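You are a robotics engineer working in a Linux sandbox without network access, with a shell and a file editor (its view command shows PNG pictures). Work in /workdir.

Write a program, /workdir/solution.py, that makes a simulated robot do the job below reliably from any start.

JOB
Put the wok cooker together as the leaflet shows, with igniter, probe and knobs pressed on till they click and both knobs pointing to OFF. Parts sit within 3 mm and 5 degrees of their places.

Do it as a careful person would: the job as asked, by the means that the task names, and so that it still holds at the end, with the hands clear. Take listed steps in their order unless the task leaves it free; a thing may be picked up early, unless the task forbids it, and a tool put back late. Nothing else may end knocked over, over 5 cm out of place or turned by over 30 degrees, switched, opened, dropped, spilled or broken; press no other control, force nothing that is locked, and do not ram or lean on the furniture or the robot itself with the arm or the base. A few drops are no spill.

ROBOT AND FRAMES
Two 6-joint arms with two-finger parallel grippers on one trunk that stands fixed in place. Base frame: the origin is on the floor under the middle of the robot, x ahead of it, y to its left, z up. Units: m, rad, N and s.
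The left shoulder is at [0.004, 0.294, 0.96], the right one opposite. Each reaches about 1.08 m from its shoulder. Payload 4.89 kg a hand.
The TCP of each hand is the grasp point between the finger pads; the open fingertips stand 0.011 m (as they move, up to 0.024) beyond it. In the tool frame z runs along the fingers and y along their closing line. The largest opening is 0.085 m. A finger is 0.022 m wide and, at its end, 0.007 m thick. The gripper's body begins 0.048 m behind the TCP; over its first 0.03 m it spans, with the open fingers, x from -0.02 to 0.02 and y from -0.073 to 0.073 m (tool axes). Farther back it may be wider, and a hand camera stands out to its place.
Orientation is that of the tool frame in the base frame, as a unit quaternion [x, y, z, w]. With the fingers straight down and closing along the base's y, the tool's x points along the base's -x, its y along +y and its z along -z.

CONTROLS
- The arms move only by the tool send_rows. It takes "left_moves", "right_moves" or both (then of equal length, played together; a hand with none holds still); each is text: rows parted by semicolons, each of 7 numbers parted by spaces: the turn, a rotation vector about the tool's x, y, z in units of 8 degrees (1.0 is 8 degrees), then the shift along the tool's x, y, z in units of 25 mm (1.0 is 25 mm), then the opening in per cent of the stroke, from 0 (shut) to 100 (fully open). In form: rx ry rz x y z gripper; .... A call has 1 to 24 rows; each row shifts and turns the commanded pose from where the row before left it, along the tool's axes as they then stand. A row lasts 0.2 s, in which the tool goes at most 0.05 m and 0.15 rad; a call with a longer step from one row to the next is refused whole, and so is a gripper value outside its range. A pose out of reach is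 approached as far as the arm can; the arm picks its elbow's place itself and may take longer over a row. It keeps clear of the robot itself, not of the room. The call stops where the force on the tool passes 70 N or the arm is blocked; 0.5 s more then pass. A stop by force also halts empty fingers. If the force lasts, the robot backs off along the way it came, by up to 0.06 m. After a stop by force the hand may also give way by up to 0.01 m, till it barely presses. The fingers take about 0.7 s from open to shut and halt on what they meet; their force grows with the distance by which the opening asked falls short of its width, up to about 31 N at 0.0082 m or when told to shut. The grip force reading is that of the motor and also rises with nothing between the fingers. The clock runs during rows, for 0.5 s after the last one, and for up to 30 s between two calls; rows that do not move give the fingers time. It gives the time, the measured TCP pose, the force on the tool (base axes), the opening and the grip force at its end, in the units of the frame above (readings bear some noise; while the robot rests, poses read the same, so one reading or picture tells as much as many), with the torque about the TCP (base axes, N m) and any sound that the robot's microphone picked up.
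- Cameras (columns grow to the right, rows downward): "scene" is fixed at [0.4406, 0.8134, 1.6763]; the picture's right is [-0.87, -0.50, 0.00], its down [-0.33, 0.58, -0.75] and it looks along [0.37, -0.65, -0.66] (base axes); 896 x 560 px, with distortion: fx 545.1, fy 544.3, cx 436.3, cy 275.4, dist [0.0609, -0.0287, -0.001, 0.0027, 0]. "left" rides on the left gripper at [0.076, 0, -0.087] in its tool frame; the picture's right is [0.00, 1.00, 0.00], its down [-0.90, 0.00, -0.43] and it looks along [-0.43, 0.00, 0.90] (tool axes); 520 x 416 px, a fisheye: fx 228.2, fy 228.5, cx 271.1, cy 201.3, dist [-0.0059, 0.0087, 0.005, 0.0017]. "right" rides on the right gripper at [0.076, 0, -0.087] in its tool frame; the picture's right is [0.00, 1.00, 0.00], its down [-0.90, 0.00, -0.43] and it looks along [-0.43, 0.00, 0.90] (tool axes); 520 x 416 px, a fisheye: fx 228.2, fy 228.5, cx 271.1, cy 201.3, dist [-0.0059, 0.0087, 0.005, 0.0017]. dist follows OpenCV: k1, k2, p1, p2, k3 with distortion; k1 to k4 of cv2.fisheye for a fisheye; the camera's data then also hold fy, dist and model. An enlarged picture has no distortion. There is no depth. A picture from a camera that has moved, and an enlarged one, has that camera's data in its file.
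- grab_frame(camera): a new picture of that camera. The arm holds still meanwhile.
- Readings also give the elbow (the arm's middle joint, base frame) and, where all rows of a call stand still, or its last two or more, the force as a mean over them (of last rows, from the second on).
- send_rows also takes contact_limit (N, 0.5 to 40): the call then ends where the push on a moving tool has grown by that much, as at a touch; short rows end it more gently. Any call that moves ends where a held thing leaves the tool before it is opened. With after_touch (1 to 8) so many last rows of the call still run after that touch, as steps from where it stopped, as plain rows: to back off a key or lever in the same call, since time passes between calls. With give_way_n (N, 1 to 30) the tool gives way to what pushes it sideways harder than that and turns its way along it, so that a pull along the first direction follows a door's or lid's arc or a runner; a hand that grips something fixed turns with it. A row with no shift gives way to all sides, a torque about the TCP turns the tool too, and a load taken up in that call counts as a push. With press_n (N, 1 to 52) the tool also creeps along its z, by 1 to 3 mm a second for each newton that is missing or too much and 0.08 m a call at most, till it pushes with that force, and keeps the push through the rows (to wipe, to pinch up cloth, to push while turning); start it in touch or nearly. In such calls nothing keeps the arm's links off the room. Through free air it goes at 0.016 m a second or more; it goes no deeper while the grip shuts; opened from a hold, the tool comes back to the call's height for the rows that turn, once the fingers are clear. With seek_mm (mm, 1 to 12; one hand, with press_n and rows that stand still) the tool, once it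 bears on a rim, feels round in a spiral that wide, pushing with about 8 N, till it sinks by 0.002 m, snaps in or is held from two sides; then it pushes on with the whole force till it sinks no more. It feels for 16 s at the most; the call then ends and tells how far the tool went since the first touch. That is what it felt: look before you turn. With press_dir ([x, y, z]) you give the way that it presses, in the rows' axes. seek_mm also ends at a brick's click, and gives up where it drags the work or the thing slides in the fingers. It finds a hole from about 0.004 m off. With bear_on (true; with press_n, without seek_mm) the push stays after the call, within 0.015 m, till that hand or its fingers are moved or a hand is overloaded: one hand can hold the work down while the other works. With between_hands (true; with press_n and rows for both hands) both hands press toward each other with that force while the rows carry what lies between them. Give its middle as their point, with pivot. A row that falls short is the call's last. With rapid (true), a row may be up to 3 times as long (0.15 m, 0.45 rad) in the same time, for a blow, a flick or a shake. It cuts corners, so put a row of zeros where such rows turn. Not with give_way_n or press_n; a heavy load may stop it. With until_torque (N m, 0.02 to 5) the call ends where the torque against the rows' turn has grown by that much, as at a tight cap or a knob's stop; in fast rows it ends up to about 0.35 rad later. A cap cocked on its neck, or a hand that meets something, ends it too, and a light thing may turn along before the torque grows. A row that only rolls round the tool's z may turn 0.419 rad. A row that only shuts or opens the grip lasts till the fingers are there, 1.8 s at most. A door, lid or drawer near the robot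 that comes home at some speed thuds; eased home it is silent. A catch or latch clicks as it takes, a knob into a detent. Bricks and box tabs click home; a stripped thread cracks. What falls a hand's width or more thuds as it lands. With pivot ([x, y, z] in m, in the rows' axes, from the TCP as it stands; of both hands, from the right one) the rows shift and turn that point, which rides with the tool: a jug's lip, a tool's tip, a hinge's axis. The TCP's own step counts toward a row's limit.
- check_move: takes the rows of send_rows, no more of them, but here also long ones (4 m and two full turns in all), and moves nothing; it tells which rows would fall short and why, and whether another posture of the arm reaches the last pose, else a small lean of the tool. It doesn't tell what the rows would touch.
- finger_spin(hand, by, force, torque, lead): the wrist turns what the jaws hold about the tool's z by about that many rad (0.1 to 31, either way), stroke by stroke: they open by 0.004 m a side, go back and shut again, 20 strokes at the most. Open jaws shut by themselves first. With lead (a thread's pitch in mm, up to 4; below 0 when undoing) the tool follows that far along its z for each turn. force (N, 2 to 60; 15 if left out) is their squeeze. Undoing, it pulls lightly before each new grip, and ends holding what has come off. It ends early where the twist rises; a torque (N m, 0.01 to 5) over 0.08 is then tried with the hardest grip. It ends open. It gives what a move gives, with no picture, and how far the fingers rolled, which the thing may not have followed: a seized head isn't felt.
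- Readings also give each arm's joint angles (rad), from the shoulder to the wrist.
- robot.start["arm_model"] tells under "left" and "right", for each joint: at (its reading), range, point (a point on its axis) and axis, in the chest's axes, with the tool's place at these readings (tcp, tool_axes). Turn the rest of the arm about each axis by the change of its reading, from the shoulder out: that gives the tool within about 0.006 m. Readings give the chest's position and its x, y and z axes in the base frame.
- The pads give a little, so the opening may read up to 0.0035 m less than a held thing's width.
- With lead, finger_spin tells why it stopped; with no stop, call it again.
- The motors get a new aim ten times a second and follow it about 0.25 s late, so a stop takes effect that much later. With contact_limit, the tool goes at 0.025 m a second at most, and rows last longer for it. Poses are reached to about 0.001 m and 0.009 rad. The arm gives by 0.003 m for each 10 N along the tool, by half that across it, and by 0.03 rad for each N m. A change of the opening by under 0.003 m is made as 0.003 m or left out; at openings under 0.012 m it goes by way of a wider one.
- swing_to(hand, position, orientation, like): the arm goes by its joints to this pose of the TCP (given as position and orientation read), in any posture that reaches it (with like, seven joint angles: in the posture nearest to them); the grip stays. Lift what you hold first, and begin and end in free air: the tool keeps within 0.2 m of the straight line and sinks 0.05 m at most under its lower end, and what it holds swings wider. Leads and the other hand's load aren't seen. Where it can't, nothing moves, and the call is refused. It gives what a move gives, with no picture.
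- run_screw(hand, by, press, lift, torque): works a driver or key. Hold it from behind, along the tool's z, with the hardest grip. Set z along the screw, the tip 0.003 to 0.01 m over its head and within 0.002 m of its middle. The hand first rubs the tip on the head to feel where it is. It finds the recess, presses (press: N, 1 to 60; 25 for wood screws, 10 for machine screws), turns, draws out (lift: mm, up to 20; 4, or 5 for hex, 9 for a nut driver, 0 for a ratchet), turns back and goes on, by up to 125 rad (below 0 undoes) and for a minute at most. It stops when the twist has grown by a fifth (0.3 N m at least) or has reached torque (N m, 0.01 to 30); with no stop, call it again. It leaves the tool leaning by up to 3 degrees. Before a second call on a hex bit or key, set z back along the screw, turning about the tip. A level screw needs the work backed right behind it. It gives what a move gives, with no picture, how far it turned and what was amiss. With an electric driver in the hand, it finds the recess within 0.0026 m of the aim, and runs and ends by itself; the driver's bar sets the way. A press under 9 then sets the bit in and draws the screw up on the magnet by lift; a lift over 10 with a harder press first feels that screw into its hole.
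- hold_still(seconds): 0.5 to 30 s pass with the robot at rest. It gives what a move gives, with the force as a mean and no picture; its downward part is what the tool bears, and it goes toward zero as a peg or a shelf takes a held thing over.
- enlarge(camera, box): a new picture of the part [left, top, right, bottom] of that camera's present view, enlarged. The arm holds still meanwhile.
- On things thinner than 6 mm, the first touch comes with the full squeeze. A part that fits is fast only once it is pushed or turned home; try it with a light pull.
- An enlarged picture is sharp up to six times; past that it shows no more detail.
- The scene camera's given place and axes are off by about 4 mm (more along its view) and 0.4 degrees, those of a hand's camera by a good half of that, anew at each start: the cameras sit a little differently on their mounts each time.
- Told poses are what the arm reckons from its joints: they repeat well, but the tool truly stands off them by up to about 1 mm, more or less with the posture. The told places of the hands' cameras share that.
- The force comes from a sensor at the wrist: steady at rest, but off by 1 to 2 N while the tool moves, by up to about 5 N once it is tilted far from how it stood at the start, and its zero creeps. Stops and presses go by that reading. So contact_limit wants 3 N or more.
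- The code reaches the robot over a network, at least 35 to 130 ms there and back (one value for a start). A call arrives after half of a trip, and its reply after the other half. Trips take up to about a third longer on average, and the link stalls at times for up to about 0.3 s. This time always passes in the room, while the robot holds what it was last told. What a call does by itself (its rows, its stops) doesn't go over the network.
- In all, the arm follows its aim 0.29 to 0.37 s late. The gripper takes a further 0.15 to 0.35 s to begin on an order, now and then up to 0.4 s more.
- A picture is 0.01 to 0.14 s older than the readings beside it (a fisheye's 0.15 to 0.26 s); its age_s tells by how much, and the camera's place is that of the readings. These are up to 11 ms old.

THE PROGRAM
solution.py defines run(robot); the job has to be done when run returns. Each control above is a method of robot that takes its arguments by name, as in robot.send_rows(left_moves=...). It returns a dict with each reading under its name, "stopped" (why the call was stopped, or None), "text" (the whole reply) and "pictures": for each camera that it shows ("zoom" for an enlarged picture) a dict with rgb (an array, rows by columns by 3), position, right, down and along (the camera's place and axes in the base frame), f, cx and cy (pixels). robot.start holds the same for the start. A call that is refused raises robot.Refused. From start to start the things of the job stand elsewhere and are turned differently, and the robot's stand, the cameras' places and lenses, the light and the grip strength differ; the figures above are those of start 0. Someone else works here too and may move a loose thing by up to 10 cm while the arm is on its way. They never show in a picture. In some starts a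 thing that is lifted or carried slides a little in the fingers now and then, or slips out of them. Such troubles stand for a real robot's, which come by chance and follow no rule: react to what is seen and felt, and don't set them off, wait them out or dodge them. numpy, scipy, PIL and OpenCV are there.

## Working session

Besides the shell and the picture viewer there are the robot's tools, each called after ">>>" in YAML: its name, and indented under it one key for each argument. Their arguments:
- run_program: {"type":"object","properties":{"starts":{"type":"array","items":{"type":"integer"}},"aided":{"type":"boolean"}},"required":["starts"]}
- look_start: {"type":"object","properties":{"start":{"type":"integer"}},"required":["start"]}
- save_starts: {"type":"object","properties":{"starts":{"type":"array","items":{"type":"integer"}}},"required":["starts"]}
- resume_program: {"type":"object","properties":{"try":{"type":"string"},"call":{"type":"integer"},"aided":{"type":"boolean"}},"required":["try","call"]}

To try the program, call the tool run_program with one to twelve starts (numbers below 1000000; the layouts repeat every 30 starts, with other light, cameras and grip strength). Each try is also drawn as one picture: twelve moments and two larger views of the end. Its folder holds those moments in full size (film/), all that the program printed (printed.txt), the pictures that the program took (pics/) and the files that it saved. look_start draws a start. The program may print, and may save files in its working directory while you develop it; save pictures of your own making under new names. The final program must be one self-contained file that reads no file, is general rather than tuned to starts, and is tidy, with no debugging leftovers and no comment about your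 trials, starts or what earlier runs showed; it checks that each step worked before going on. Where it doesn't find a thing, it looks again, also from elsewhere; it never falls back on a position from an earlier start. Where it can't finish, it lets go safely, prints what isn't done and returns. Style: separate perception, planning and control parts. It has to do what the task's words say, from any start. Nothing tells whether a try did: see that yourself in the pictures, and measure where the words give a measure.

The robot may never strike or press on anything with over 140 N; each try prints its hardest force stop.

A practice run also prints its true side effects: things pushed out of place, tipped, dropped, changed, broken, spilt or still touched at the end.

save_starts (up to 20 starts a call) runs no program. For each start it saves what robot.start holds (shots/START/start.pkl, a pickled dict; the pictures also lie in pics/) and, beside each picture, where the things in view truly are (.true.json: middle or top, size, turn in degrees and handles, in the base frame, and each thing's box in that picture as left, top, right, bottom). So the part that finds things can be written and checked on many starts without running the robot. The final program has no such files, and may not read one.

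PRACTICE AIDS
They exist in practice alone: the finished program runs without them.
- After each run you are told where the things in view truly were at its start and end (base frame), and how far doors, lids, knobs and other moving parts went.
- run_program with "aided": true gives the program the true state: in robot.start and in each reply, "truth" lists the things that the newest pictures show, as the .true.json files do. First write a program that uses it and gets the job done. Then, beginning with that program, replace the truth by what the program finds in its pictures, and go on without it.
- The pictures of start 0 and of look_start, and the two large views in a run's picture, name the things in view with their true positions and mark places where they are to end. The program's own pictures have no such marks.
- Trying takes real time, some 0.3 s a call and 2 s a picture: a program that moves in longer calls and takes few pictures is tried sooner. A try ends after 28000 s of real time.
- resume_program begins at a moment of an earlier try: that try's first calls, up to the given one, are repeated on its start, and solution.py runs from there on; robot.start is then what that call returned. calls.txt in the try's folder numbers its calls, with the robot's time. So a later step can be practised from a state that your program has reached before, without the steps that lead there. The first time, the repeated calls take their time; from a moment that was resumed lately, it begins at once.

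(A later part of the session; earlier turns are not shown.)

>>> run_program:
  starts: [8011,8042,8084,8116,8154,8189,8194,8226,8260,8291,8323,8367]

```text
start 8011: the program ran to its end; ended at 584 s after 299 calls; force stops 0; side effects: none; picture: runs/029_start8011/film.png
truly, at the start (base frame, m): wok cooker body middle [0.715, 0.135, 0.945], turned -90.0 degrees; drip bowl middle [0.669, 0.544, 0.92], turned -155.0 degrees; large grey crown middle [0.671, 0.342, 0.922], turned 102.0 degrees; small brass crown middle [0.504, 0.289, 0.918], turned -161.0 degrees; black flame ring middle [0.644, -0.092, 0.918], turned -87.0 degrees; black flame cap middle [0.501, -0.028, 0.92], turned -49.0 degrees; wok support finger middle [0.678, -0.205, 0.944], turned 23.0 degrees; wok support finger middle [0.645, -0.293, 0.944], turned -87.0 degrees; wok support finger middle [0.566, -0.306, 0.944], turned -62.0 degrees; wok support finger middle [0.724, -0.312, 0.944], turned 110.0 degrees; white igniter middle [0.508, 0.544, 0.919], turned 98.0 degrees; copper flame probe middle [0.542, 0.386, 0.919], turned -133.0 degrees; black gas knob middle [0.505, -0.335, 0.92], turned 12.0 degrees; black gas knob middle [0.533, -0.122, 0.924], turned -87.0 degrees; small drying board middle [0.613, -0.192, 0.906], turned -87.0 degrees
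truly, at the end (base frame, m): wok cooker body middle [0.715, 0.135, 0.945], turned -90.0 degrees; drip bowl middle [0.731, 0.135, 0.97], turned 164.0 degrees; large grey crown middle [0.731, 0.135, 0.984], turned 56.0 degrees; small brass crown middle [0.731, 0.135, 0.99], turned 146.0 degrees; black flame ring middle [0.731, 0.134, 0.994], turned -89.0 degrees; black flame cap middle [0.731, 0.134, 1.002], turned 18.0 degrees; wok support finger middle [0.797, 0.201, 0.994], turned 45.0 degrees; wok support finger middle [0.664, 0.069, 0.994], turned -135.0 degrees; wok support finger middle [0.798, 0.068, 0.994], turned -45.0 degrees; wok support finger middle [0.664, 0.201, 0.994], turned 135.0 degrees; white igniter middle [0.731, 0.163, 0.993], turned 60.0 degrees; copper flame probe middle [0.731, 0.106, 0.993], turned 145.0 degrees; black gas knob middle [0.579, 0.175, 0.974], turned -90.0 degrees; black gas knob middle [0.579, 0.095, 0.974], turned -90.0 degrees; large drying board middle [0.63, 0.464, 0.906], turned -88.0 degrees
truly, parts that move: left pan cupboard door turns from 0 (shut) to 94 (open) degrees: 0 at the start, 0 to 0 on the way, 0 at the end; right pan cupboard door turns from 0 (shut) to 94 (open) degrees: 0 at the start, 0 to 0 on the way, 0 at the end; top drawer unit drawer slides from 0 (shut) to 475 (open) mm: 0 at the start, 0 to 0 on the way, 0 at the end
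Trouble: the fingers met something at the drip bowl.
The cooker is assembled.

start 8042: the program ran to its end; ended at 532 s after 263 calls; force stops 0; side effects: none; picture: runs/029_start8042/film.png
truly, at the start (base frame, m): wok cooker body middle [0.715, 0.035, 0.945], turned -90.0 degrees; drip bowl middle [0.717, 0.468, 0.92], turned 45.0 degrees; large grey crown middle [0.662, 0.259, 0.922], turned -94.0 degrees; small brass crown middle [0.563, 0.226, 0.923], turned -88.0 degrees; black flame ring middle [0.703, -0.216, 0.918], turned 35.0 degrees; black flame cap middle [0.533, -0.282, 0.92], turned -90.0 degrees; wok support finger middle [0.708, -0.45, 0.944], turned 180.0 degrees; wok support finger middle [0.613, -0.385, 0.944], turned -74.0 degrees; wok support finger middle [0.562, -0.409, 0.944], turned -89.0 degrees; wok support finger middle [0.524, -0.388, 0.944], turned -90.0 degrees; white igniter middle [0.487, 0.195, 0.907], turned -18.0 degrees; copper flame probe middle [0.515, 0.274, 0.919], turned -167.0 degrees; black gas knob middle [0.511, -0.136, 0.924], turned -106.0 degrees; black gas knob middle [0.528, -0.212, 0.924], turned -90.0 degrees; small drying board middle [0.605, -0.285, 0.906], turned -90.0 degrees
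truly, at the end (base frame, m): wok cooker body middle [0.715, 0.035, 0.945], turned -90.0 degrees; drip bowl middle [0.731, 0.035, 0.97], turned 17.0 degrees; large grey crown middle [0.731, 0.035, 0.984], turned -116.0 degrees; small brass crown middle [0.732, 0.035, 0.99], turned -76.0 degrees; black flame ring middle [0.731, 0.035, 0.994], turned 67.0 degrees; black flame cap middle [0.732, 0.035, 1.002], turned -31.0 degrees; wok support finger middle [0.797, 0.102, 0.994], turned 45.0 degrees; wok support finger middle [0.665, -0.031, 0.994], turned -135.0 degrees; wok support finger middle [0.665, 0.101, 0.994], turned 135.0 degrees; wok support finger middle [0.797, -0.031, 0.994], turned -45.0 degrees; white igniter middle [0.731, 0.064, 0.993], turned 16.0 degrees; copper flame probe middle [0.731, 0.006, 0.993], turned -70.0 degrees; black gas knob middle [0.579, 0.075, 0.974], turned -91.0 degrees; black gas knob middle [0.579, -0.005, 0.974], turned -90.0 degrees; large drying board middle [0.633, 0.364, 0.906], turned -88.0 degrees; small drying board middle [0.605, -0.285, 0.906], turned -90.0 degrees
truly, parts that move: left pan cupboard door turns from 0 (shut) to 94 (open) degrees: 0 at the start, 0 to 0 on the way, 0 at the end; top drawer unit drawer slides from 0 (shut) to 475 (open) mm: 0 at the start, 0 to 0 on the way, 0 at the end; right pan cupboard door turns from 0 (shut) to 94 (open) degrees: 0 at the start, 0 to 0 on the way, 0 at the end
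The cooker is assembled.

start 8084: the program ran to its end; ended at 692 s after 334 calls; force stops 0; side effects: none; picture: runs/029_start8084/film.png
truly, at the start (base frame, m): wok cooker body middle [0.765, 0.135, 0.945], turned -90.0 degrees; drip bowl middle [0.74, 0.559, 0.92], turned -22.0 degrees; large grey crown middle [0.775, 0.344, 0.922], turned 101.0 degrees; small brass crown middle [0.589, 0.314, 0.923], turned 95.0 degrees; black flame ring middle [0.691, -0.087, 0.918], turned -90.0 degrees; black flame cap middle [0.554, -0.115, 0.92], turned -76.0 degrees; wok support finger middle [0.76, -0.299, 0.944], turned 138.0 degrees; wok support finger middle [0.682, -0.288, 0.944], turned -90.0 degrees; wok support finger middle [0.803, -0.242, 0.911], turned 47.0 degrees; wok support finger middle [0.621, -0.326, 0.944], turned 133.0 degrees; white igniter middle [0.605, 0.592, 0.919], turned -21.0 degrees; copper flame probe middle [0.676, 0.287, 0.919], turned 106.0 degrees; black gas knob middle [0.637, -0.2, 0.924], turned -174.0 degrees; black gas knob middle [0.539, -0.038, 0.92], turned 30.0 degrees; small drying board middle [0.655, -0.185, 0.906], turned -90.0 degrees
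truly, at the end (base frame, m): wok cooker body middle [0.765, 0.135, 0.945], turned -90.0 degrees; drip bowl middle [0.781, 0.135, 0.97], turned -52.0 degrees; large grey crown middle [0.781, 0.134, 0.984], turned 52.0 degrees; small brass crown middle [0.781, 0.135, 0.99], turned 55.0 degrees; black flame ring middle [0.78, 0.134, 0.994], turned -93.0 degrees; black flame cap middle [0.781, 0.134, 1.002], turned -76.0 degrees; wok support finger middle [0.715, 0.068, 0.994], turned -135.0 degrees; wok support finger middle [0.847, 0.068, 0.994], turned -45.0 degrees; wok support finger middle [0.714, 0.201, 0.994], turned 135.0 degrees; wok support finger middle [0.847, 0.201, 0.994], turned 45.0 degrees; white igniter middle [0.781, 0.163, 0.993], turned -154.0 degrees; copper flame probe middle [0.781, 0.106, 0.993], turned -77.0 degrees; black gas knob middle [0.629, 0.175, 0.974], turned -91.0 degrees; black gas knob middle [0.629, 0.095, 0.974], turned -90.0 degrees; large drying board middle [0.67, 0.462, 0.906], turned -90.0 degrees
truly, parts that move: right pan cupboard door turns from 0 (shut) to 94 (open) degrees: 0 at the start, 0 to 0 on the way, 0 at the end; top drawer unit drawer slides from 0 (shut) to 475 (open) mm: 0 at the start, 0 to 0 on the way, 0 at the end
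Trouble: the grip on the drip bowl failed.
The cooker is assembled.

start 8116: the program ran to its end; ended at 574 s after 287 calls; force stops 0; side effects: none; picture: runs/029_start8116/film.png
truly, at the start (base frame, m): wok cooker body middle [0.765, 0.085, 0.945], turned -90.0 degrees; drip bowl middle [0.728, 0.487, 0.92], turned 85.0 degrees; large grey crown middle [0.73, 0.304, 0.922], turned -91.0 degrees; small brass crown middle [0.564, 0.326, 0.923], turned -54.0 degrees; black flame ring middle [0.714, -0.122, 0.918], turned -98.0 degrees; black flame cap middle [0.666, -0.252, 0.92], turned 71.0 degrees; wok support finger middle [0.72, -0.387, 0.944], turned -93.0 degrees; wok support finger middle [0.751, -0.292, 0.944], turned 164.0 degrees; wok support finger middle [0.579, -0.286, 0.944], turned -37.0 degrees; wok support finger middle [0.584, -0.386, 0.944], turned -101.0 degrees; white igniter middle [0.535, 0.499, 0.907], turned 31.0 degrees; copper flame probe middle [0.646, 0.354, 0.919], turned -64.0 degrees; black gas knob middle [0.556, -0.076, 0.924], turned -62.0 degrees; black gas knob middle [0.541, -0.161, 0.921], turned 131.0 degrees; small drying board middle [0.655, -0.235, 0.906], turned -90.0 degrees
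truly, at the end (base frame, m): wok cooker body middle [0.765, 0.085, 0.945], turned -90.0 degrees; drip bowl middle [0.781, 0.084, 0.97], turned 49.0 degrees; large grey crown middle [0.781, 0.084, 0.984], turned -131.0 degrees; small brass crown middle [0.781, 0.084, 0.99], turned -104.0 degrees; black flame ring middle [0.78, 0.084, 0.994], turned -97.0 degrees; black flame cap middle [0.78, 0.084, 1.002], turned 7.0 degrees; wok support finger middle [0.714, 0.151, 0.994], turned 135.0 degrees; wok support finger middle [0.714, 0.018, 0.994], turned -135.0 degrees; wok support finger middle [0.847, 0.018, 0.994], turned -45.0 degrees; wok support finger middle [0.847, 0.151, 0.994], turned 45.0 degrees; white igniter middle [0.781, 0.113, 0.993], turned -100.0 degrees; copper flame probe middle [0.781, 0.056, 0.993], turned -179.0 degrees; black gas knob middle [0.629, 0.045, 0.974], turned -90.0 degrees; black gas knob middle [0.629, 0.125, 0.974], turned -90.0 degrees; large drying board middle [0.684, 0.41, 0.906], turned -91.0 degrees
truly, parts that move: left pan cupboard door turns from 0 (shut) to 94 (open) degrees: 0 at the start, 0 to 0 on the way, 0 at the end; top drawer unit drawer slides from 0 (shut) to 475 (open) mm: 0 at the start, 0 to 0 on the way, 0 at the end; right pan cupboard door turns from 0 (shut) to 94 (open) degrees: 0 at the start, 0 to 0 on the way, 0 at the end
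The cooker is assembled.

start 8154: the program ran to its end; ended at 650 s after 310 calls; force stops 0; side effects: none; picture: runs/029_start8154/film.png
truly, at the start (base frame, m): wok cooker body middle [0.765, 0.135, 0.945], turned -90.0 degrees; drip bowl middle [0.72, 0.552, 0.92], turned -90.0 degrees; large grey crown middle [0.75, 0.391, 0.922], turned -85.0 degrees; small brass crown middle [0.584, 0.327, 0.923], turned -125.0 degrees; black flame ring middle [0.757, -0.123, 0.918], turned -163.0 degrees; black flame cap middle [0.592, -0.136, 0.92], turned 167.0 degrees; wok support finger middle [0.767, -0.285, 0.944], turned 172.0 degrees; wok support finger middle [0.682, -0.288, 0.944], turned -90.0 degrees; wok support finger middle [0.628, -0.288, 0.944], turned -90.0 degrees; wok support finger middle [0.559, -0.275, 0.944], turned -101.0 degrees; white igniter middle [0.555, 0.538, 0.907], turned 163.0 degrees; copper flame probe middle [0.657, 0.355, 0.919], turned -129.0 degrees; black gas knob middle [0.539, -0.049, 0.92], turned -145.0 degrees; black gas knob middle [0.62, -0.052, 0.924], turned 132.0 degrees; small drying board middle [0.655, -0.185, 0.906], turned -90.0 degrees
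truly, at the end (base frame, m): wok cooker body middle [0.765, 0.135, 0.945], turned -90.0 degrees; drip bowl middle [0.78, 0.135, 0.97], turned -127.0 degrees; large grey crown middle [0.781, 0.135, 0.984], turned -130.0 degrees; small brass crown middle [0.781, 0.135, 0.99], turned -176.0 degrees; black flame ring middle [0.781, 0.135, 0.994], turned -46.0 degrees; black flame cap middle [0.781, 0.134, 1.002], turned 161.0 degrees; wok support finger middle [0.715, 0.069, 0.994], turned -135.0 degrees; wok support finger middle [0.714, 0.201, 0.994], turned 135.0 degrees; wok support finger middle [0.847, 0.069, 0.994], turned -45.0 degrees; wok support finger middle [0.848, 0.201, 0.994], turned 45.0 degrees; white igniter middle [0.781, 0.163, 0.993], turned -125.0 degrees; copper flame probe middle [0.781, 0.106, 0.993], turned -159.0 degrees; black gas knob middle [0.629, 0.175, 0.974], turned -90.0 degrees; black gas knob middle [0.629, 0.095, 0.974], turned -90.0 degrees; large drying board middle [0.697, 0.469, 0.906], turned -90.0 degrees
truly, parts that move: left pan cupboard door turns from 0 (shut) to 94 (open) degrees: 0 at the start, 0 to 0 on the way, 0 at the end; top drawer unit drawer slides from 0 (shut) to 475 (open) mm: 0 at the start, 0 to 0 on the way, 0 at the end; right pan cupboard door turns from 0 (shut) to 94 (open) degrees: 0 at the start, 0 to 0 on the way, 0 at the end
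Trouble: the grip on the knob failed.
The cooker is assembled.

start 8189: the program ran to its end; ended at 546 s after 282 calls; force stops 0; side effects: none; picture: runs/029_start8189/film.png
truly, at the start (base frame, m): wok cooker body middle [0.715, 0.135, 0.945], turned -90.0 degrees; drip bowl middle [0.705, 0.542, 0.92], turned -11.0 degrees; large grey crown middle [0.66, 0.364, 0.922], turned -91.0 degrees; small brass crown middle [0.512, 0.368, 0.923], turned 67.0 degrees; black flame ring middle [0.624, -0.065, 0.918], turned 179.0 degrees; black flame cap middle [0.515, -0.105, 0.92], turned -153.0 degrees; wok support finger middle [0.719, -0.356, 0.944], turned 165.0 degrees; wok support finger middle [0.658, -0.263, 0.944], turned -165.0 degrees; wok support finger middle [0.578, -0.288, 0.944], turned -90.0 degrees; wok support finger middle [0.503, -0.219, 0.944], turned 95.0 degrees; white igniter middle [0.568, 0.58, 0.919], turned -164.0 degrees; copper flame probe middle [0.535, 0.566, 0.919], turned 121.0 degrees; black gas knob middle [0.528, -0.042, 0.924], turned -90.0 degrees; black gas knob middle [0.618, -0.189, 0.924], turned -140.0 degrees; small drying board middle [0.605, -0.185, 0.906], turned -90.0 degrees
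truly, at the end (base frame, m): wok cooker body middle [0.715, 0.135, 0.945], turned -90.0 degrees; drip bowl middle [0.73, 0.135, 0.97], turned -48.0 degrees; large grey crown middle [0.731, 0.135, 0.984], turned -148.0 degrees; small brass crown middle [0.731, 0.136, 0.99], turned -1.0 degrees; black flame ring middle [0.73, 0.135, 0.994], turned 172.0 degrees; black flame cap middle [0.73, 0.135, 1.002], turned -153.0 degrees; wok support finger middle [0.665, 0.068, 0.994], turned -135.0 degrees; wok support finger middle [0.664, 0.202, 0.994], turned 135.0 degrees; wok support finger middle [0.798, 0.201, 0.994], turned 45.0 degrees; wok support finger middle [0.798, 0.068, 0.994], turned -45.0 degrees; white igniter middle [0.731, 0.163, 0.993], turned 169.0 degrees; copper flame probe middle [0.731, 0.106, 0.993], turned -139.0 degrees; black gas knob middle [0.579, 0.095, 0.974], turned -90.0 degrees; black gas knob middle [0.579, 0.175, 0.974], turned -90.0 degrees; large drying board middle [0.613, 0.47, 0.906], turned -91.0 degrees
truly, parts that move: left pan cupboard door turns from 0 (shut) to 94 (open) degrees: 0 at the start, 0 to 0 on the way, 0 at the end; right pan cupboard door turns from 0 (shut) to 94 (open) degrees: 0 at the start, 0 to 0 on the way, 0 at the end; top drawer unit drawer slides from 0 (shut) to 475 (open) mm: 0 at the start, 0 to 0 on the way, 0 at the end
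The cooker is assembled.

start 8194: the program ran to its end; ended at 617 s after 308 calls; force stops 0; side effects: none; picture: runs/029_start8194/film.png
truly, at the start (base frame, m): wok cooker body middle [0.765, 0.035, 0.945], turned -90.0 degrees; drip bowl middle [0.608, 0.457, 0.92], turned -80.0 degrees; large grey crown middle [0.793, 0.341, 0.922], turned -172.0 degrees; small brass crown middle [0.756, 0.206, 0.923], turned 168.0 degrees; black flame ring middle [0.733, -0.199, 0.918], turned -84.0 degrees; black flame cap middle [0.654, -0.304, 0.92], turned -1.0 degrees; wok support finger middle [0.733, -0.395, 0.944], turned 43.0 degrees; wok support finger middle [0.762, -0.317, 0.944], turned 178.0 degrees; wok support finger middle [0.619, -0.433, 0.944], turned 129.0 degrees; wok support finger middle [0.557, -0.377, 0.944], turned 90.0 degrees; white igniter middle [0.64, 0.17, 0.907], turned -94.0 degrees; copper flame probe middle [0.613, 0.315, 0.919], turned -100.0 degrees; black gas knob middle [0.551, -0.151, 0.924], turned -98.0 degrees; black gas knob middle [0.578, -0.212, 0.924], turned -90.0 degrees; small drying board middle [0.655, -0.285, 0.906], turned -90.0 degrees
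truly, at the end (base frame, m): wok cooker body middle [0.765, 0.035, 0.945], turned -90.0 degrees; drip bowl middle [0.781, 0.035, 0.97], turned -121.0 degrees; large grey crown middle [0.781, 0.035, 0.984], turned 145.0 degrees; small brass crown middle [0.781, 0.035, 0.99], turned 176.0 degrees; black flame ring middle [0.78, 0.035, 0.994], turned -27.0 degrees; black flame cap middle [0.782, 0.035, 1.002], turned 61.0 degrees; wok support finger middle [0.714, 0.101, 0.994], turned 135.0 degrees; wok support finger middle [0.847, -0.032, 0.994], turned -45.0 degrees; wok support finger middle [0.847, 0.101, 0.994], turned 45.0 degrees; wok support finger middle [0.714, -0.032, 0.994], turned -135.0 degrees; white igniter middle [0.781, 0.063, 0.993], turned 176.0 degrees; copper flame probe middle [0.781, 0.006, 0.993], turned -158.0 degrees; black gas knob middle [0.629, 0.075, 0.974], turned -90.0 degrees; black gas knob middle [0.629, -0.005, 0.974], turned -90.0 degrees; large drying board middle [0.67, 0.362, 0.906], turned -90.0 degrees; small drying board middle [0.655, -0.285, 0.906], turned -90.0 degrees
truly, parts that move: left pan cupboard door turns from 0 (shut) to 94 (open) degrees: 0 at the start, 0 to 0 on the way, 0 at the end; top drawer unit drawer slides from 0 (shut) to 475 (open) mm: 0 at the start, 0 to 0 on the way, 0 at the end; right pan cupboard door turns from 0 (shut) to 94 (open) degrees: 0 at the start, 0 to 0 on the way, 0 at the end
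The cooker is assembled.

start 8226: the program ran to its end; ended at 791 s after 372 calls; force stops 0; side effects: none; picture: runs/029_start8226/film.png
truly, at the start (base frame, m): wok cooker body middle [0.815, 0.185, 0.945], turned -90.0 degrees; drip bowl middle [0.756, 0.598, 0.92], turned -88.0 degrees; large grey crown middle [0.804, 0.43, 0.922], turned 108.0 degrees; small brass crown middle [0.657, 0.44, 0.923], turned -54.0 degrees; black flame ring middle [0.708, -0.045, 0.918], turned -93.0 degrees; black flame cap middle [0.588, -0.061, 0.913], turned -62.0 degrees; wok support finger middle [0.86, -0.311, 0.91], turned -110.0 degrees; wok support finger middle [0.73, -0.255, 0.944], turned 79.0 degrees; wok support finger middle [0.678, -0.238, 0.944], turned -90.0 degrees; wok support finger middle [0.632, -0.209, 0.944], turned 80.0 degrees; white igniter middle [0.614, 0.345, 0.907], turned -177.0 degrees; copper flame probe middle [0.606, 0.367, 0.907], turned -35.0 degrees; black gas knob middle [0.794, -0.206, 0.924], turned -65.0 degrees; black gas knob middle [0.711, -0.158, 0.924], turned 165.0 degrees; small drying board middle [0.705, -0.135, 0.906], turned -90.0 degrees
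truly, at the end (base frame, m): wok cooker body middle [0.815, 0.185, 0.945], turned -90.0 degrees; drip bowl middle [0.831, 0.185, 0.97], turned -117.0 degrees; large grey crown middle [0.831, 0.185, 0.984], turned 55.0 degrees; small brass crown middle [0.831, 0.185, 0.99], turned -115.0 degrees; black flame ring middle [0.831, 0.184, 0.994], turned -100.0 degrees; black flame cap middle [0.83, 0.185, 1.002], turned 14.0 degrees; wok support finger middle [0.765, 0.251, 0.994], turned 135.0 degrees; wok support finger middle [0.765, 0.118, 0.994], turned -135.0 degrees; wok support finger middle [0.898, 0.118, 0.994], turned -45.0 degrees; wok support finger middle [0.898, 0.251, 0.994], turned 45.0 degrees; white igniter middle [0.831, 0.213, 0.993], turned 159.0 degrees; copper flame probe middle [0.831, 0.156, 0.993], turned 112.0 degrees; black gas knob middle [0.679, 0.145, 0.974], turned -90.0 degrees; black gas knob middle [0.679, 0.225, 0.974], turned -91.0 degrees
truly, parts that move: left pan cupboard door turns from 0 (shut) to 94 (open) degrees: 0 at the start, 0 to 0 on the way, 0 at the end; right pan cupboard door turns from 0 (shut) to 94 (open) degrees: 0 at the start, 0 to 0 on the way, 0 at the end; top drawer unit drawer slides from 0 (shut) to 475 (open) mm: 0 at the start, 0 to 0 on the way, 0 at the end
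The cooker is assembled.

start 8260: the program ran to its end; ended at 600 s after 290 calls; force stops 0; side effects: none; picture: runs/029_start8260/film.png
truly, at the start (base frame, m): wok cooker body middle [0.865, 0.085, 0.945], turned -90.0 degrees; drip bowl middle [0.878, 0.537, 0.92], turned 42.0 degrees; large grey crown middle [0.827, 0.318, 0.922], turned 141.0 degrees; small brass crown middle [0.657, 0.295, 0.923], turned -153.0 degrees; black flame ring middle [0.843, -0.148, 0.918], turned 81.0 degrees; black flame cap middle [0.683, -0.232, 0.92], turned -90.0 degrees; wok support finger middle [0.691, -0.437, 0.909], turned -22.0 degrees; wok support finger middle [0.887, -0.449, 0.922], turned 118.0 degrees; wok support finger middle [0.695, -0.079, 0.944], turned 13.0 degrees; wok support finger middle [0.661, -0.312, 0.944], turned -104.0 degrees; white igniter middle [0.654, 0.376, 0.919], turned 33.0 degrees; copper flame probe middle [0.707, 0.371, 0.919], turned -160.0 degrees; black gas knob middle [0.856, -0.285, 0.924], turned 80.0 degrees; black gas knob middle [0.678, -0.162, 0.924], turned -90.0 degrees; small drying board middle [0.755, -0.235, 0.906], turned -90.0 degrees
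truly, at the end (base frame, m): wok cooker body middle [0.865, 0.085, 0.945], turned -90.0 degrees; drip bowl middle [0.881, 0.085, 0.97], turned 39.0 degrees; large grey crown middle [0.881, 0.085, 0.984], turned -172.0 degrees; small brass crown middle [0.881, 0.084, 0.99], turned 155.0 degrees; black flame ring middle [0.881, 0.084, 0.994], turned 72.0 degrees; black flame cap middle [0.881, 0.084, 1.002], turned -92.0 degrees; wok support finger middle [0.815, 0.151, 0.994], turned 135.0 degrees; wok support finger middle [0.814, 0.018, 0.994], turned -135.0 degrees; wok support finger middle [0.947, 0.152, 0.994], turned 45.0 degrees; wok support finger middle [0.948, 0.019, 0.994], turned -45.0 degrees; white igniter middle [0.881, 0.114, 0.993], turned 88.0 degrees; copper flame probe middle [0.881, 0.057, 0.993], turned -126.0 degrees; black gas knob middle [0.729, 0.125, 0.974], turned -91.0 degrees; black gas knob middle [0.729, 0.045, 0.974], turned -90.0 degrees
truly, parts that move: left pan cupboard door turns from 0 (shut) to 94 (open) degrees: 0 at the start, 0 to 0 on the way, 0 at the end; top drawer unit drawer slides from 0 (shut) to 475 (open) mm: 0 at the start, 0 to 0 on the way, 0 at the end; right pan cupboard door turns from 0 (shut) to 94 (open) degrees: 0 at the start, 0 to 0 on the way, 0 at the end
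Trouble: the support finger is not as it was seen.
The cooker is assembled.

start 8291: the program ran to its end; ended at 628 s after 307 calls; force stops 0; side effects: none; picture: runs/029_start8291/film.png
truly, at the start (base frame, m): wok cooker body middle [0.778, 0.183, 0.945], turned 93.0 degrees; drip bowl middle [0.742, 0.595, 0.92], turned -90.0 degrees; large grey crown middle [0.768, 0.407, 0.922], turned -90.0 degrees; small brass crown middle [0.591, 0.601, 0.919], turned -29.0 degrees; black flame ring middle [0.741, -0.037, 0.918], turned -90.0 degrees; black flame cap middle [0.644, -0.153, 0.92], turned -64.0 degrees; wok support finger middle [0.783, -0.364, 0.909], turned 167.0 degrees; wok support finger middle [0.732, -0.238, 0.944], turned -90.0 degrees; wok support finger middle [0.679, -0.271, 0.944], turned -70.0 degrees; wok support finger middle [0.612, -0.274, 0.944], turned -70.0 degrees; white igniter middle [0.658, 0.404, 0.919], turned 13.0 degrees; copper flame probe middle [0.833, 0.485, 0.919], turned 104.0 degrees; black gas knob middle [0.589, -0.047, 0.919], turned -109.0 degrees; black gas knob middle [0.734, -0.156, 0.924], turned -29.0 degrees; small drying board middle [0.705, -0.135, 0.906], turned -90.0 degrees
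truly, at the end (base frame, m): wok cooker body middle [0.778, 0.183, 0.945], turned 93.0 degrees; drip bowl middle [0.763, 0.183, 0.97], turned -120.0 degrees; large grey crown middle [0.762, 0.183, 0.984], turned -148.0 degrees; small brass crown middle [0.763, 0.183, 0.99], turned -91.0 degrees; black flame ring middle [0.763, 0.183, 0.994], turned -99.0 degrees; black flame cap middle [0.763, 0.183, 1.002], turned -37.0 degrees; wok support finger middle [0.692, 0.245, 0.994], turned 138.0 degrees; wok support finger middle [0.699, 0.112, 0.994], turned -133.0 degrees; wok support finger middle [0.826, 0.252, 0.994], turned 48.0 degrees; wok support finger middle [0.832, 0.119, 0.994], turned -42.0 degrees; white igniter middle [0.763, 0.154, 0.993], turned -118.0 degrees; copper flame probe middle [0.761, 0.211, 0.993], turned -176.0 degrees; black gas knob middle [0.912, 0.23, 0.974], turned 93.0 degrees; black gas knob middle [0.916, 0.15, 0.974], turned 93.0 degrees; large drying board middle [0.72, 0.512, 0.906], turned -90.0 degrees
truly, parts that move: top drawer unit drawer slides from 0 (shut) to 475 (open) mm: 0 at the start, 0 to 0 on the way, 0 at the end; right pan cupboard door turns from 0 (shut) to 94 (open) degrees: 0 at the start, 0 to 0 on the way, 0 at the end
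The cooker is assembled.

start 8323: the program ran to its end; ended at 695 s after 344 calls; force stops 0; side effects: none; picture: runs/029_start8323/film.png
truly, at the start (base frame, m): wok cooker body middle [0.715, 0.085, 0.945], turned -90.0 degrees; drip bowl middle [0.679, 0.495, 0.92], turned -89.0 degrees; large grey crown middle [0.729, 0.308, 0.922], turned 128.0 degrees; small brass crown middle [0.529, 0.471, 0.919], turned 51.0 degrees; black flame ring middle [0.641, -0.137, 0.918], turned -90.0 degrees; black flame cap middle [0.527, -0.223, 0.92], turned 115.0 degrees; wok support finger middle [0.689, -0.383, 0.944], turned -91.0 degrees; wok support finger middle [0.609, -0.465, 0.909], turned 18.0 degrees; wok support finger middle [0.616, -0.249, 0.944], turned 168.0 degrees; wok support finger middle [0.776, -0.275, 0.912], turned 102.0 degrees; white igniter middle [0.578, 0.243, 0.919], turned 143.0 degrees; copper flame probe middle [0.608, 0.249, 0.919], turned 95.0 degrees; black gas knob middle [0.513, -0.297, 0.924], turned 111.0 degrees; black gas knob middle [0.616, -0.339, 0.924], turned 110.0 degrees; small drying board middle [0.605, -0.235, 0.906], turned -90.0 degrees; large drying board middle [0.659, 0.411, 0.906], turned -89.0 degrees
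truly, at the end (base frame, m): wok cooker body middle [0.715, 0.085, 0.945], turned -90.0 degrees; drip bowl middle [0.73, 0.085, 0.97], turned -125.0 degrees; large grey crown middle [0.731, 0.086, 0.984], turned 72.0 degrees; small brass crown middle [0.731, 0.085, 0.99], turned -15.0 degrees; black flame ring middle [0.731, 0.085, 0.994], turned -95.0 degrees; black flame cap middle [0.731, 0.085, 1.002], turned 150.0 degrees; wok support finger middle [0.798, 0.019, 0.994], turned -45.0 degrees; wok support finger middle [0.665, 0.151, 0.994], turned 135.0 degrees; wok support finger middle [0.798, 0.151, 0.994], turned 45.0 degrees; wok support finger middle [0.665, 0.019, 0.994], turned -135.0 degrees; white igniter middle [0.731, 0.113, 0.993], turned 155.0 degrees; copper flame probe middle [0.731, 0.056, 0.993], turned -87.0 degrees; black gas knob middle [0.579, 0.125, 0.974], turned -90.0 degrees; black gas knob middle [0.579, 0.045, 0.974], turned -89.0 degrees; large drying board middle [0.659, 0.411, 0.906], turned -89.0 degrees; small drying board middle [0.605, -0.235, 0.906], turned -90.0 degrees
truly, parts that move: right pan cupboard door turns from 0 (shut) to 94 (open) degrees: 0 at the start, 0 to 0 on the way, 0 at the end; left pan cupboard door turns from 0 (shut) to 94 (open) degrees: 0 at the start, 0 to 0 on the way, 0 at the end; top drawer unit drawer slides from 0 (shut) to 475 (open) mm: 0 at the start, 0 to 0 on the way, 0 at the end
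The cooker is assembled.

start 8367: the program ran to its end; ended at 601 s after 303 calls; force stops 0; side effects: none; picture: runs/029_start8367/film.png
truly, at the start (base frame, m): wok cooker body middle [0.692, 0.088, 0.945], turned 91.0 degrees; drip bowl middle [0.754, 0.495, 0.92], turned -15.0 degrees; large grey crown middle [0.739, 0.319, 0.922], turned -4.0 degrees; small brass crown middle [0.601, 0.359, 0.923], turned -21.0 degrees; black flame ring middle [0.691, -0.137, 0.918], turned -90.0 degrees; black flame cap middle [0.567, -0.254, 0.92], turned 28.0 degrees; wok support finger middle [0.81, -0.275, 0.91], turned 87.0 degrees; wok support finger middle [0.694, -0.36, 0.944], turned 83.0 degrees; wok support finger middle [0.63, -0.341, 0.944], turned 119.0 degrees; wok support finger middle [0.574, -0.338, 0.944], turned -90.0 degrees; white igniter middle [0.581, 0.536, 0.919], turned 24.0 degrees; copper flame probe middle [0.606, 0.475, 0.919], turned 138.0 degrees; black gas knob middle [0.578, -0.092, 0.924], turned -90.0 degrees; black gas knob middle [0.54, -0.183, 0.92], turned 15.0 degrees; large drying board middle [0.659, 0.413, 0.906], turned -91.0 degrees; small drying board middle [0.655, -0.235, 0.906], turned -90.0 degrees
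truly, at the end (base frame, m): wok cooker body middle [0.692, 0.088, 0.945], turned 91.0 degrees; drip bowl middle [0.676, 0.088, 0.97], turned -50.0 degrees; large grey crown middle [0.676, 0.087, 0.984], turned -57.0 degrees; small brass crown middle [0.676, 0.087, 0.99], turned -77.0 degrees; black flame ring middle [0.676, 0.086, 0.994], turned -54.0 degrees; black flame cap middle [0.676, 0.087, 1.002], turned 10.0 degrees; wok support finger middle [0.609, 0.154, 0.994], turned 136.0 degrees; wok support finger middle [0.742, 0.155, 0.994], turned 46.0 degrees; wok support finger middle [0.743, 0.021, 0.994], turned -44.0 degrees; wok support finger middle [0.61, 0.021, 0.994], turned -134.0 degrees; white igniter middle [0.676, 0.059, 0.993], turned -132.0 degrees; copper flame probe middle [0.676, 0.116, 0.993], turned 159.0 degrees; black gas knob middle [0.828, 0.049, 0.974], turned 90.0 degrees; black gas knob middle [0.828, 0.129, 0.974], turned 90.0 degrees; large drying board middle [0.659, 0.413, 0.906], turned -91.0 degrees
truly, parts that move: top drawer unit drawer slides from 0 (shut) to 475 (open) mm: 0 at the start, 0 to 0 on the way, 0 at the end; right pan cupboard door turns from 0 (shut) to 94 (open) degrees: 0 at the start, 0 to 0 on the way, 0 at the end
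The cooker is assembled.
```

```bash
cd /workdir && ls pics | head -40
```

```text
(no output)
```

```bash
cd /workdir && cmp solution.py dev/final_027.py && cmp solution.py runs/029_start8367/solution.py && echo same-file; grep -nE "open\(|pickle|truth|imread|imwrite|np\.load|#DEV|dev_|TODO" solution.py; grep -niE "#.*(trial|start [0-9]|run [0-9]|earlier)" solution.py; echo "--- troubles"; cat runs/02[789]_*/printed.txt | sed -E 's/(left|right) arm stopped on its way: stopped in row [0-9]+ \((left|right) hand\)/X/' | cut -c1-70 | sort | uniq -c | sort -rn; echo "tries with slips:" $(grep -l "left the tool" runs/02[789]_*/printed.txt | wc -l); echo "tries with any trouble:" $(grep -l "Trouble" runs/02[789]_*/printed.txt | wc -l); tail -25 solution.py
python3 - <<'EOF'
import glob
from PIL import Image
ims=[]
for r in ('029_start8367','029_start8291','029_start8011','028_start7055'):
    fs=sorted(glob.glob(f'/workdir/runs/{r}/pics/*zoom*.png'),key=lambda f:int(f.split('/')[-1].split('_')[0]))
    ims+= [Image.open(f).convert('RGB').resize((390,390)) for f in (fs[-5],fs[-1])]
m=Image.new('RGB',(390*4,780))
for k,im in enumerate(ims): m.paste(im,(390*(k//2),390*(k%2)))
m.save('/tmp/end_check.png')
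EOF
```

```text
same-file
--- troubles
     36 The cooker is assembled.
     16 Trouble: the X: the held thing left the tool; the commanded pose is no
      1 Trouble: the support finger is not as it was seen.
      1 Trouble: the igniter is not as it was seen.
      1 Trouble: the grip on the knob failed.
      1 Trouble: the grip on the grey crown failed.
      1 Trouble: the grip on the flame probe failed.
      1 Trouble: the grip on the drip bowl failed.
      1 Trouble: the flame probe is not as it was seen.
      1 Trouble: the flame probe did not shift.
      1 Trouble: the flame probe did not click.
      1 Trouble: the fingers met something at the drip bowl.
      1 Trouble: the drip bowl is not as it was seen.
tries with slips: 11
tries with any trouble: 20
                    lookout.hunt()
                elif seats:
                    self.advance(seats)
                elif self.approve(step):
                    return True
            except FAULTS as trouble:
                print(f"Trouble: {trouble}.")
                cooker_in_doubt = True
        return False

    def run(self):
        done = False
        try:
            self.get_bearings()
            done = all(self.complete(step) for step in LEAFLET + LEAFLET[-3:-1])  # the hand may have upset the last two
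            if self.rig.active:
                self.rig.park(self.rig.active)
        except FAULTS as trouble:
            print(f"Trouble: {trouble}.")
        undone = [seat.kind.name for step in LEAFLET for seat in (self.open_seats(step) if self.scene else step)]
        print("The cooker is assembled." if done else f"Not done: {', '.join(undone) or 'the last check'}.")


def run(robot):
    Job(robot).run()
```

View /tmp/end_check.png

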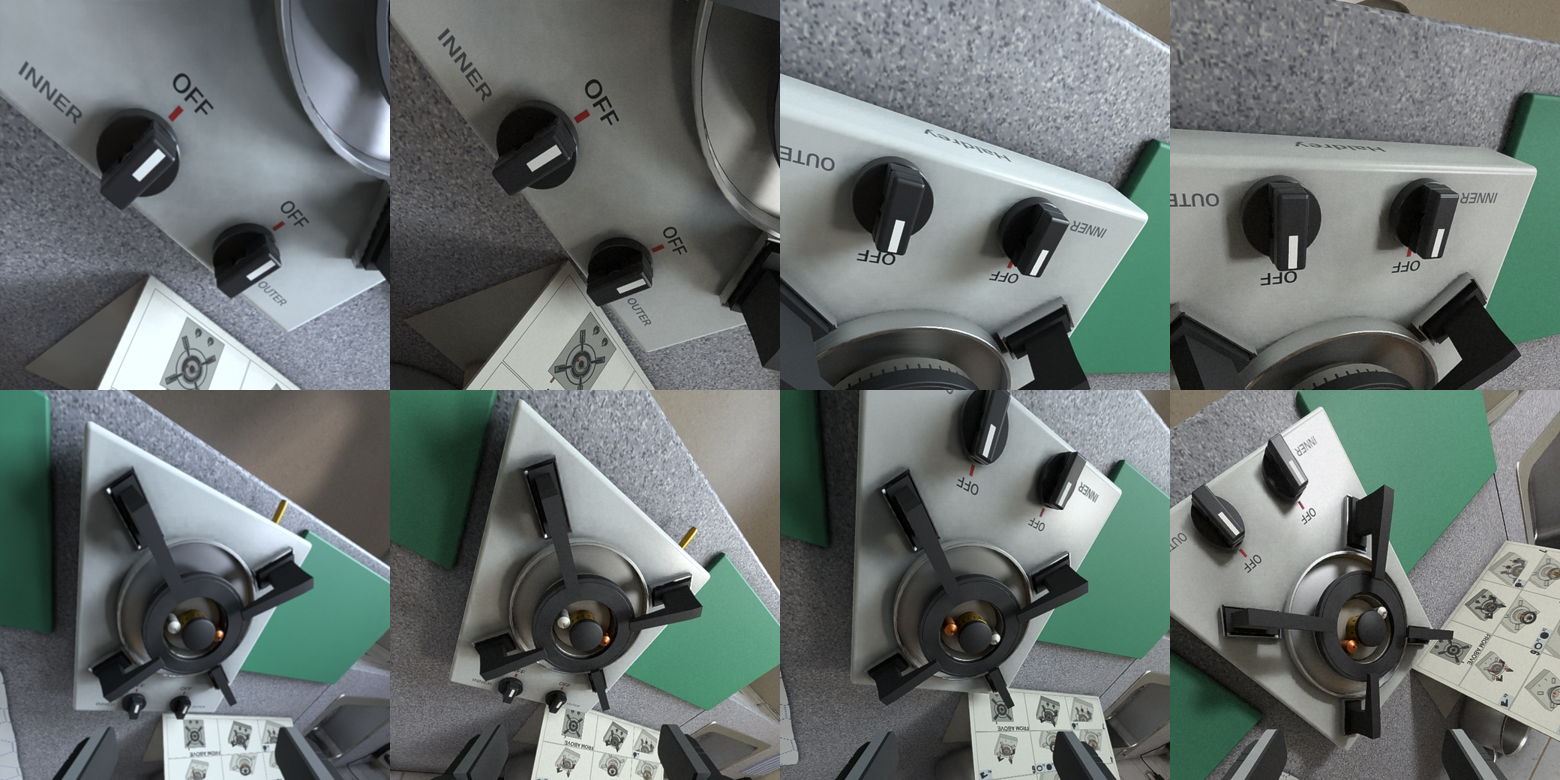

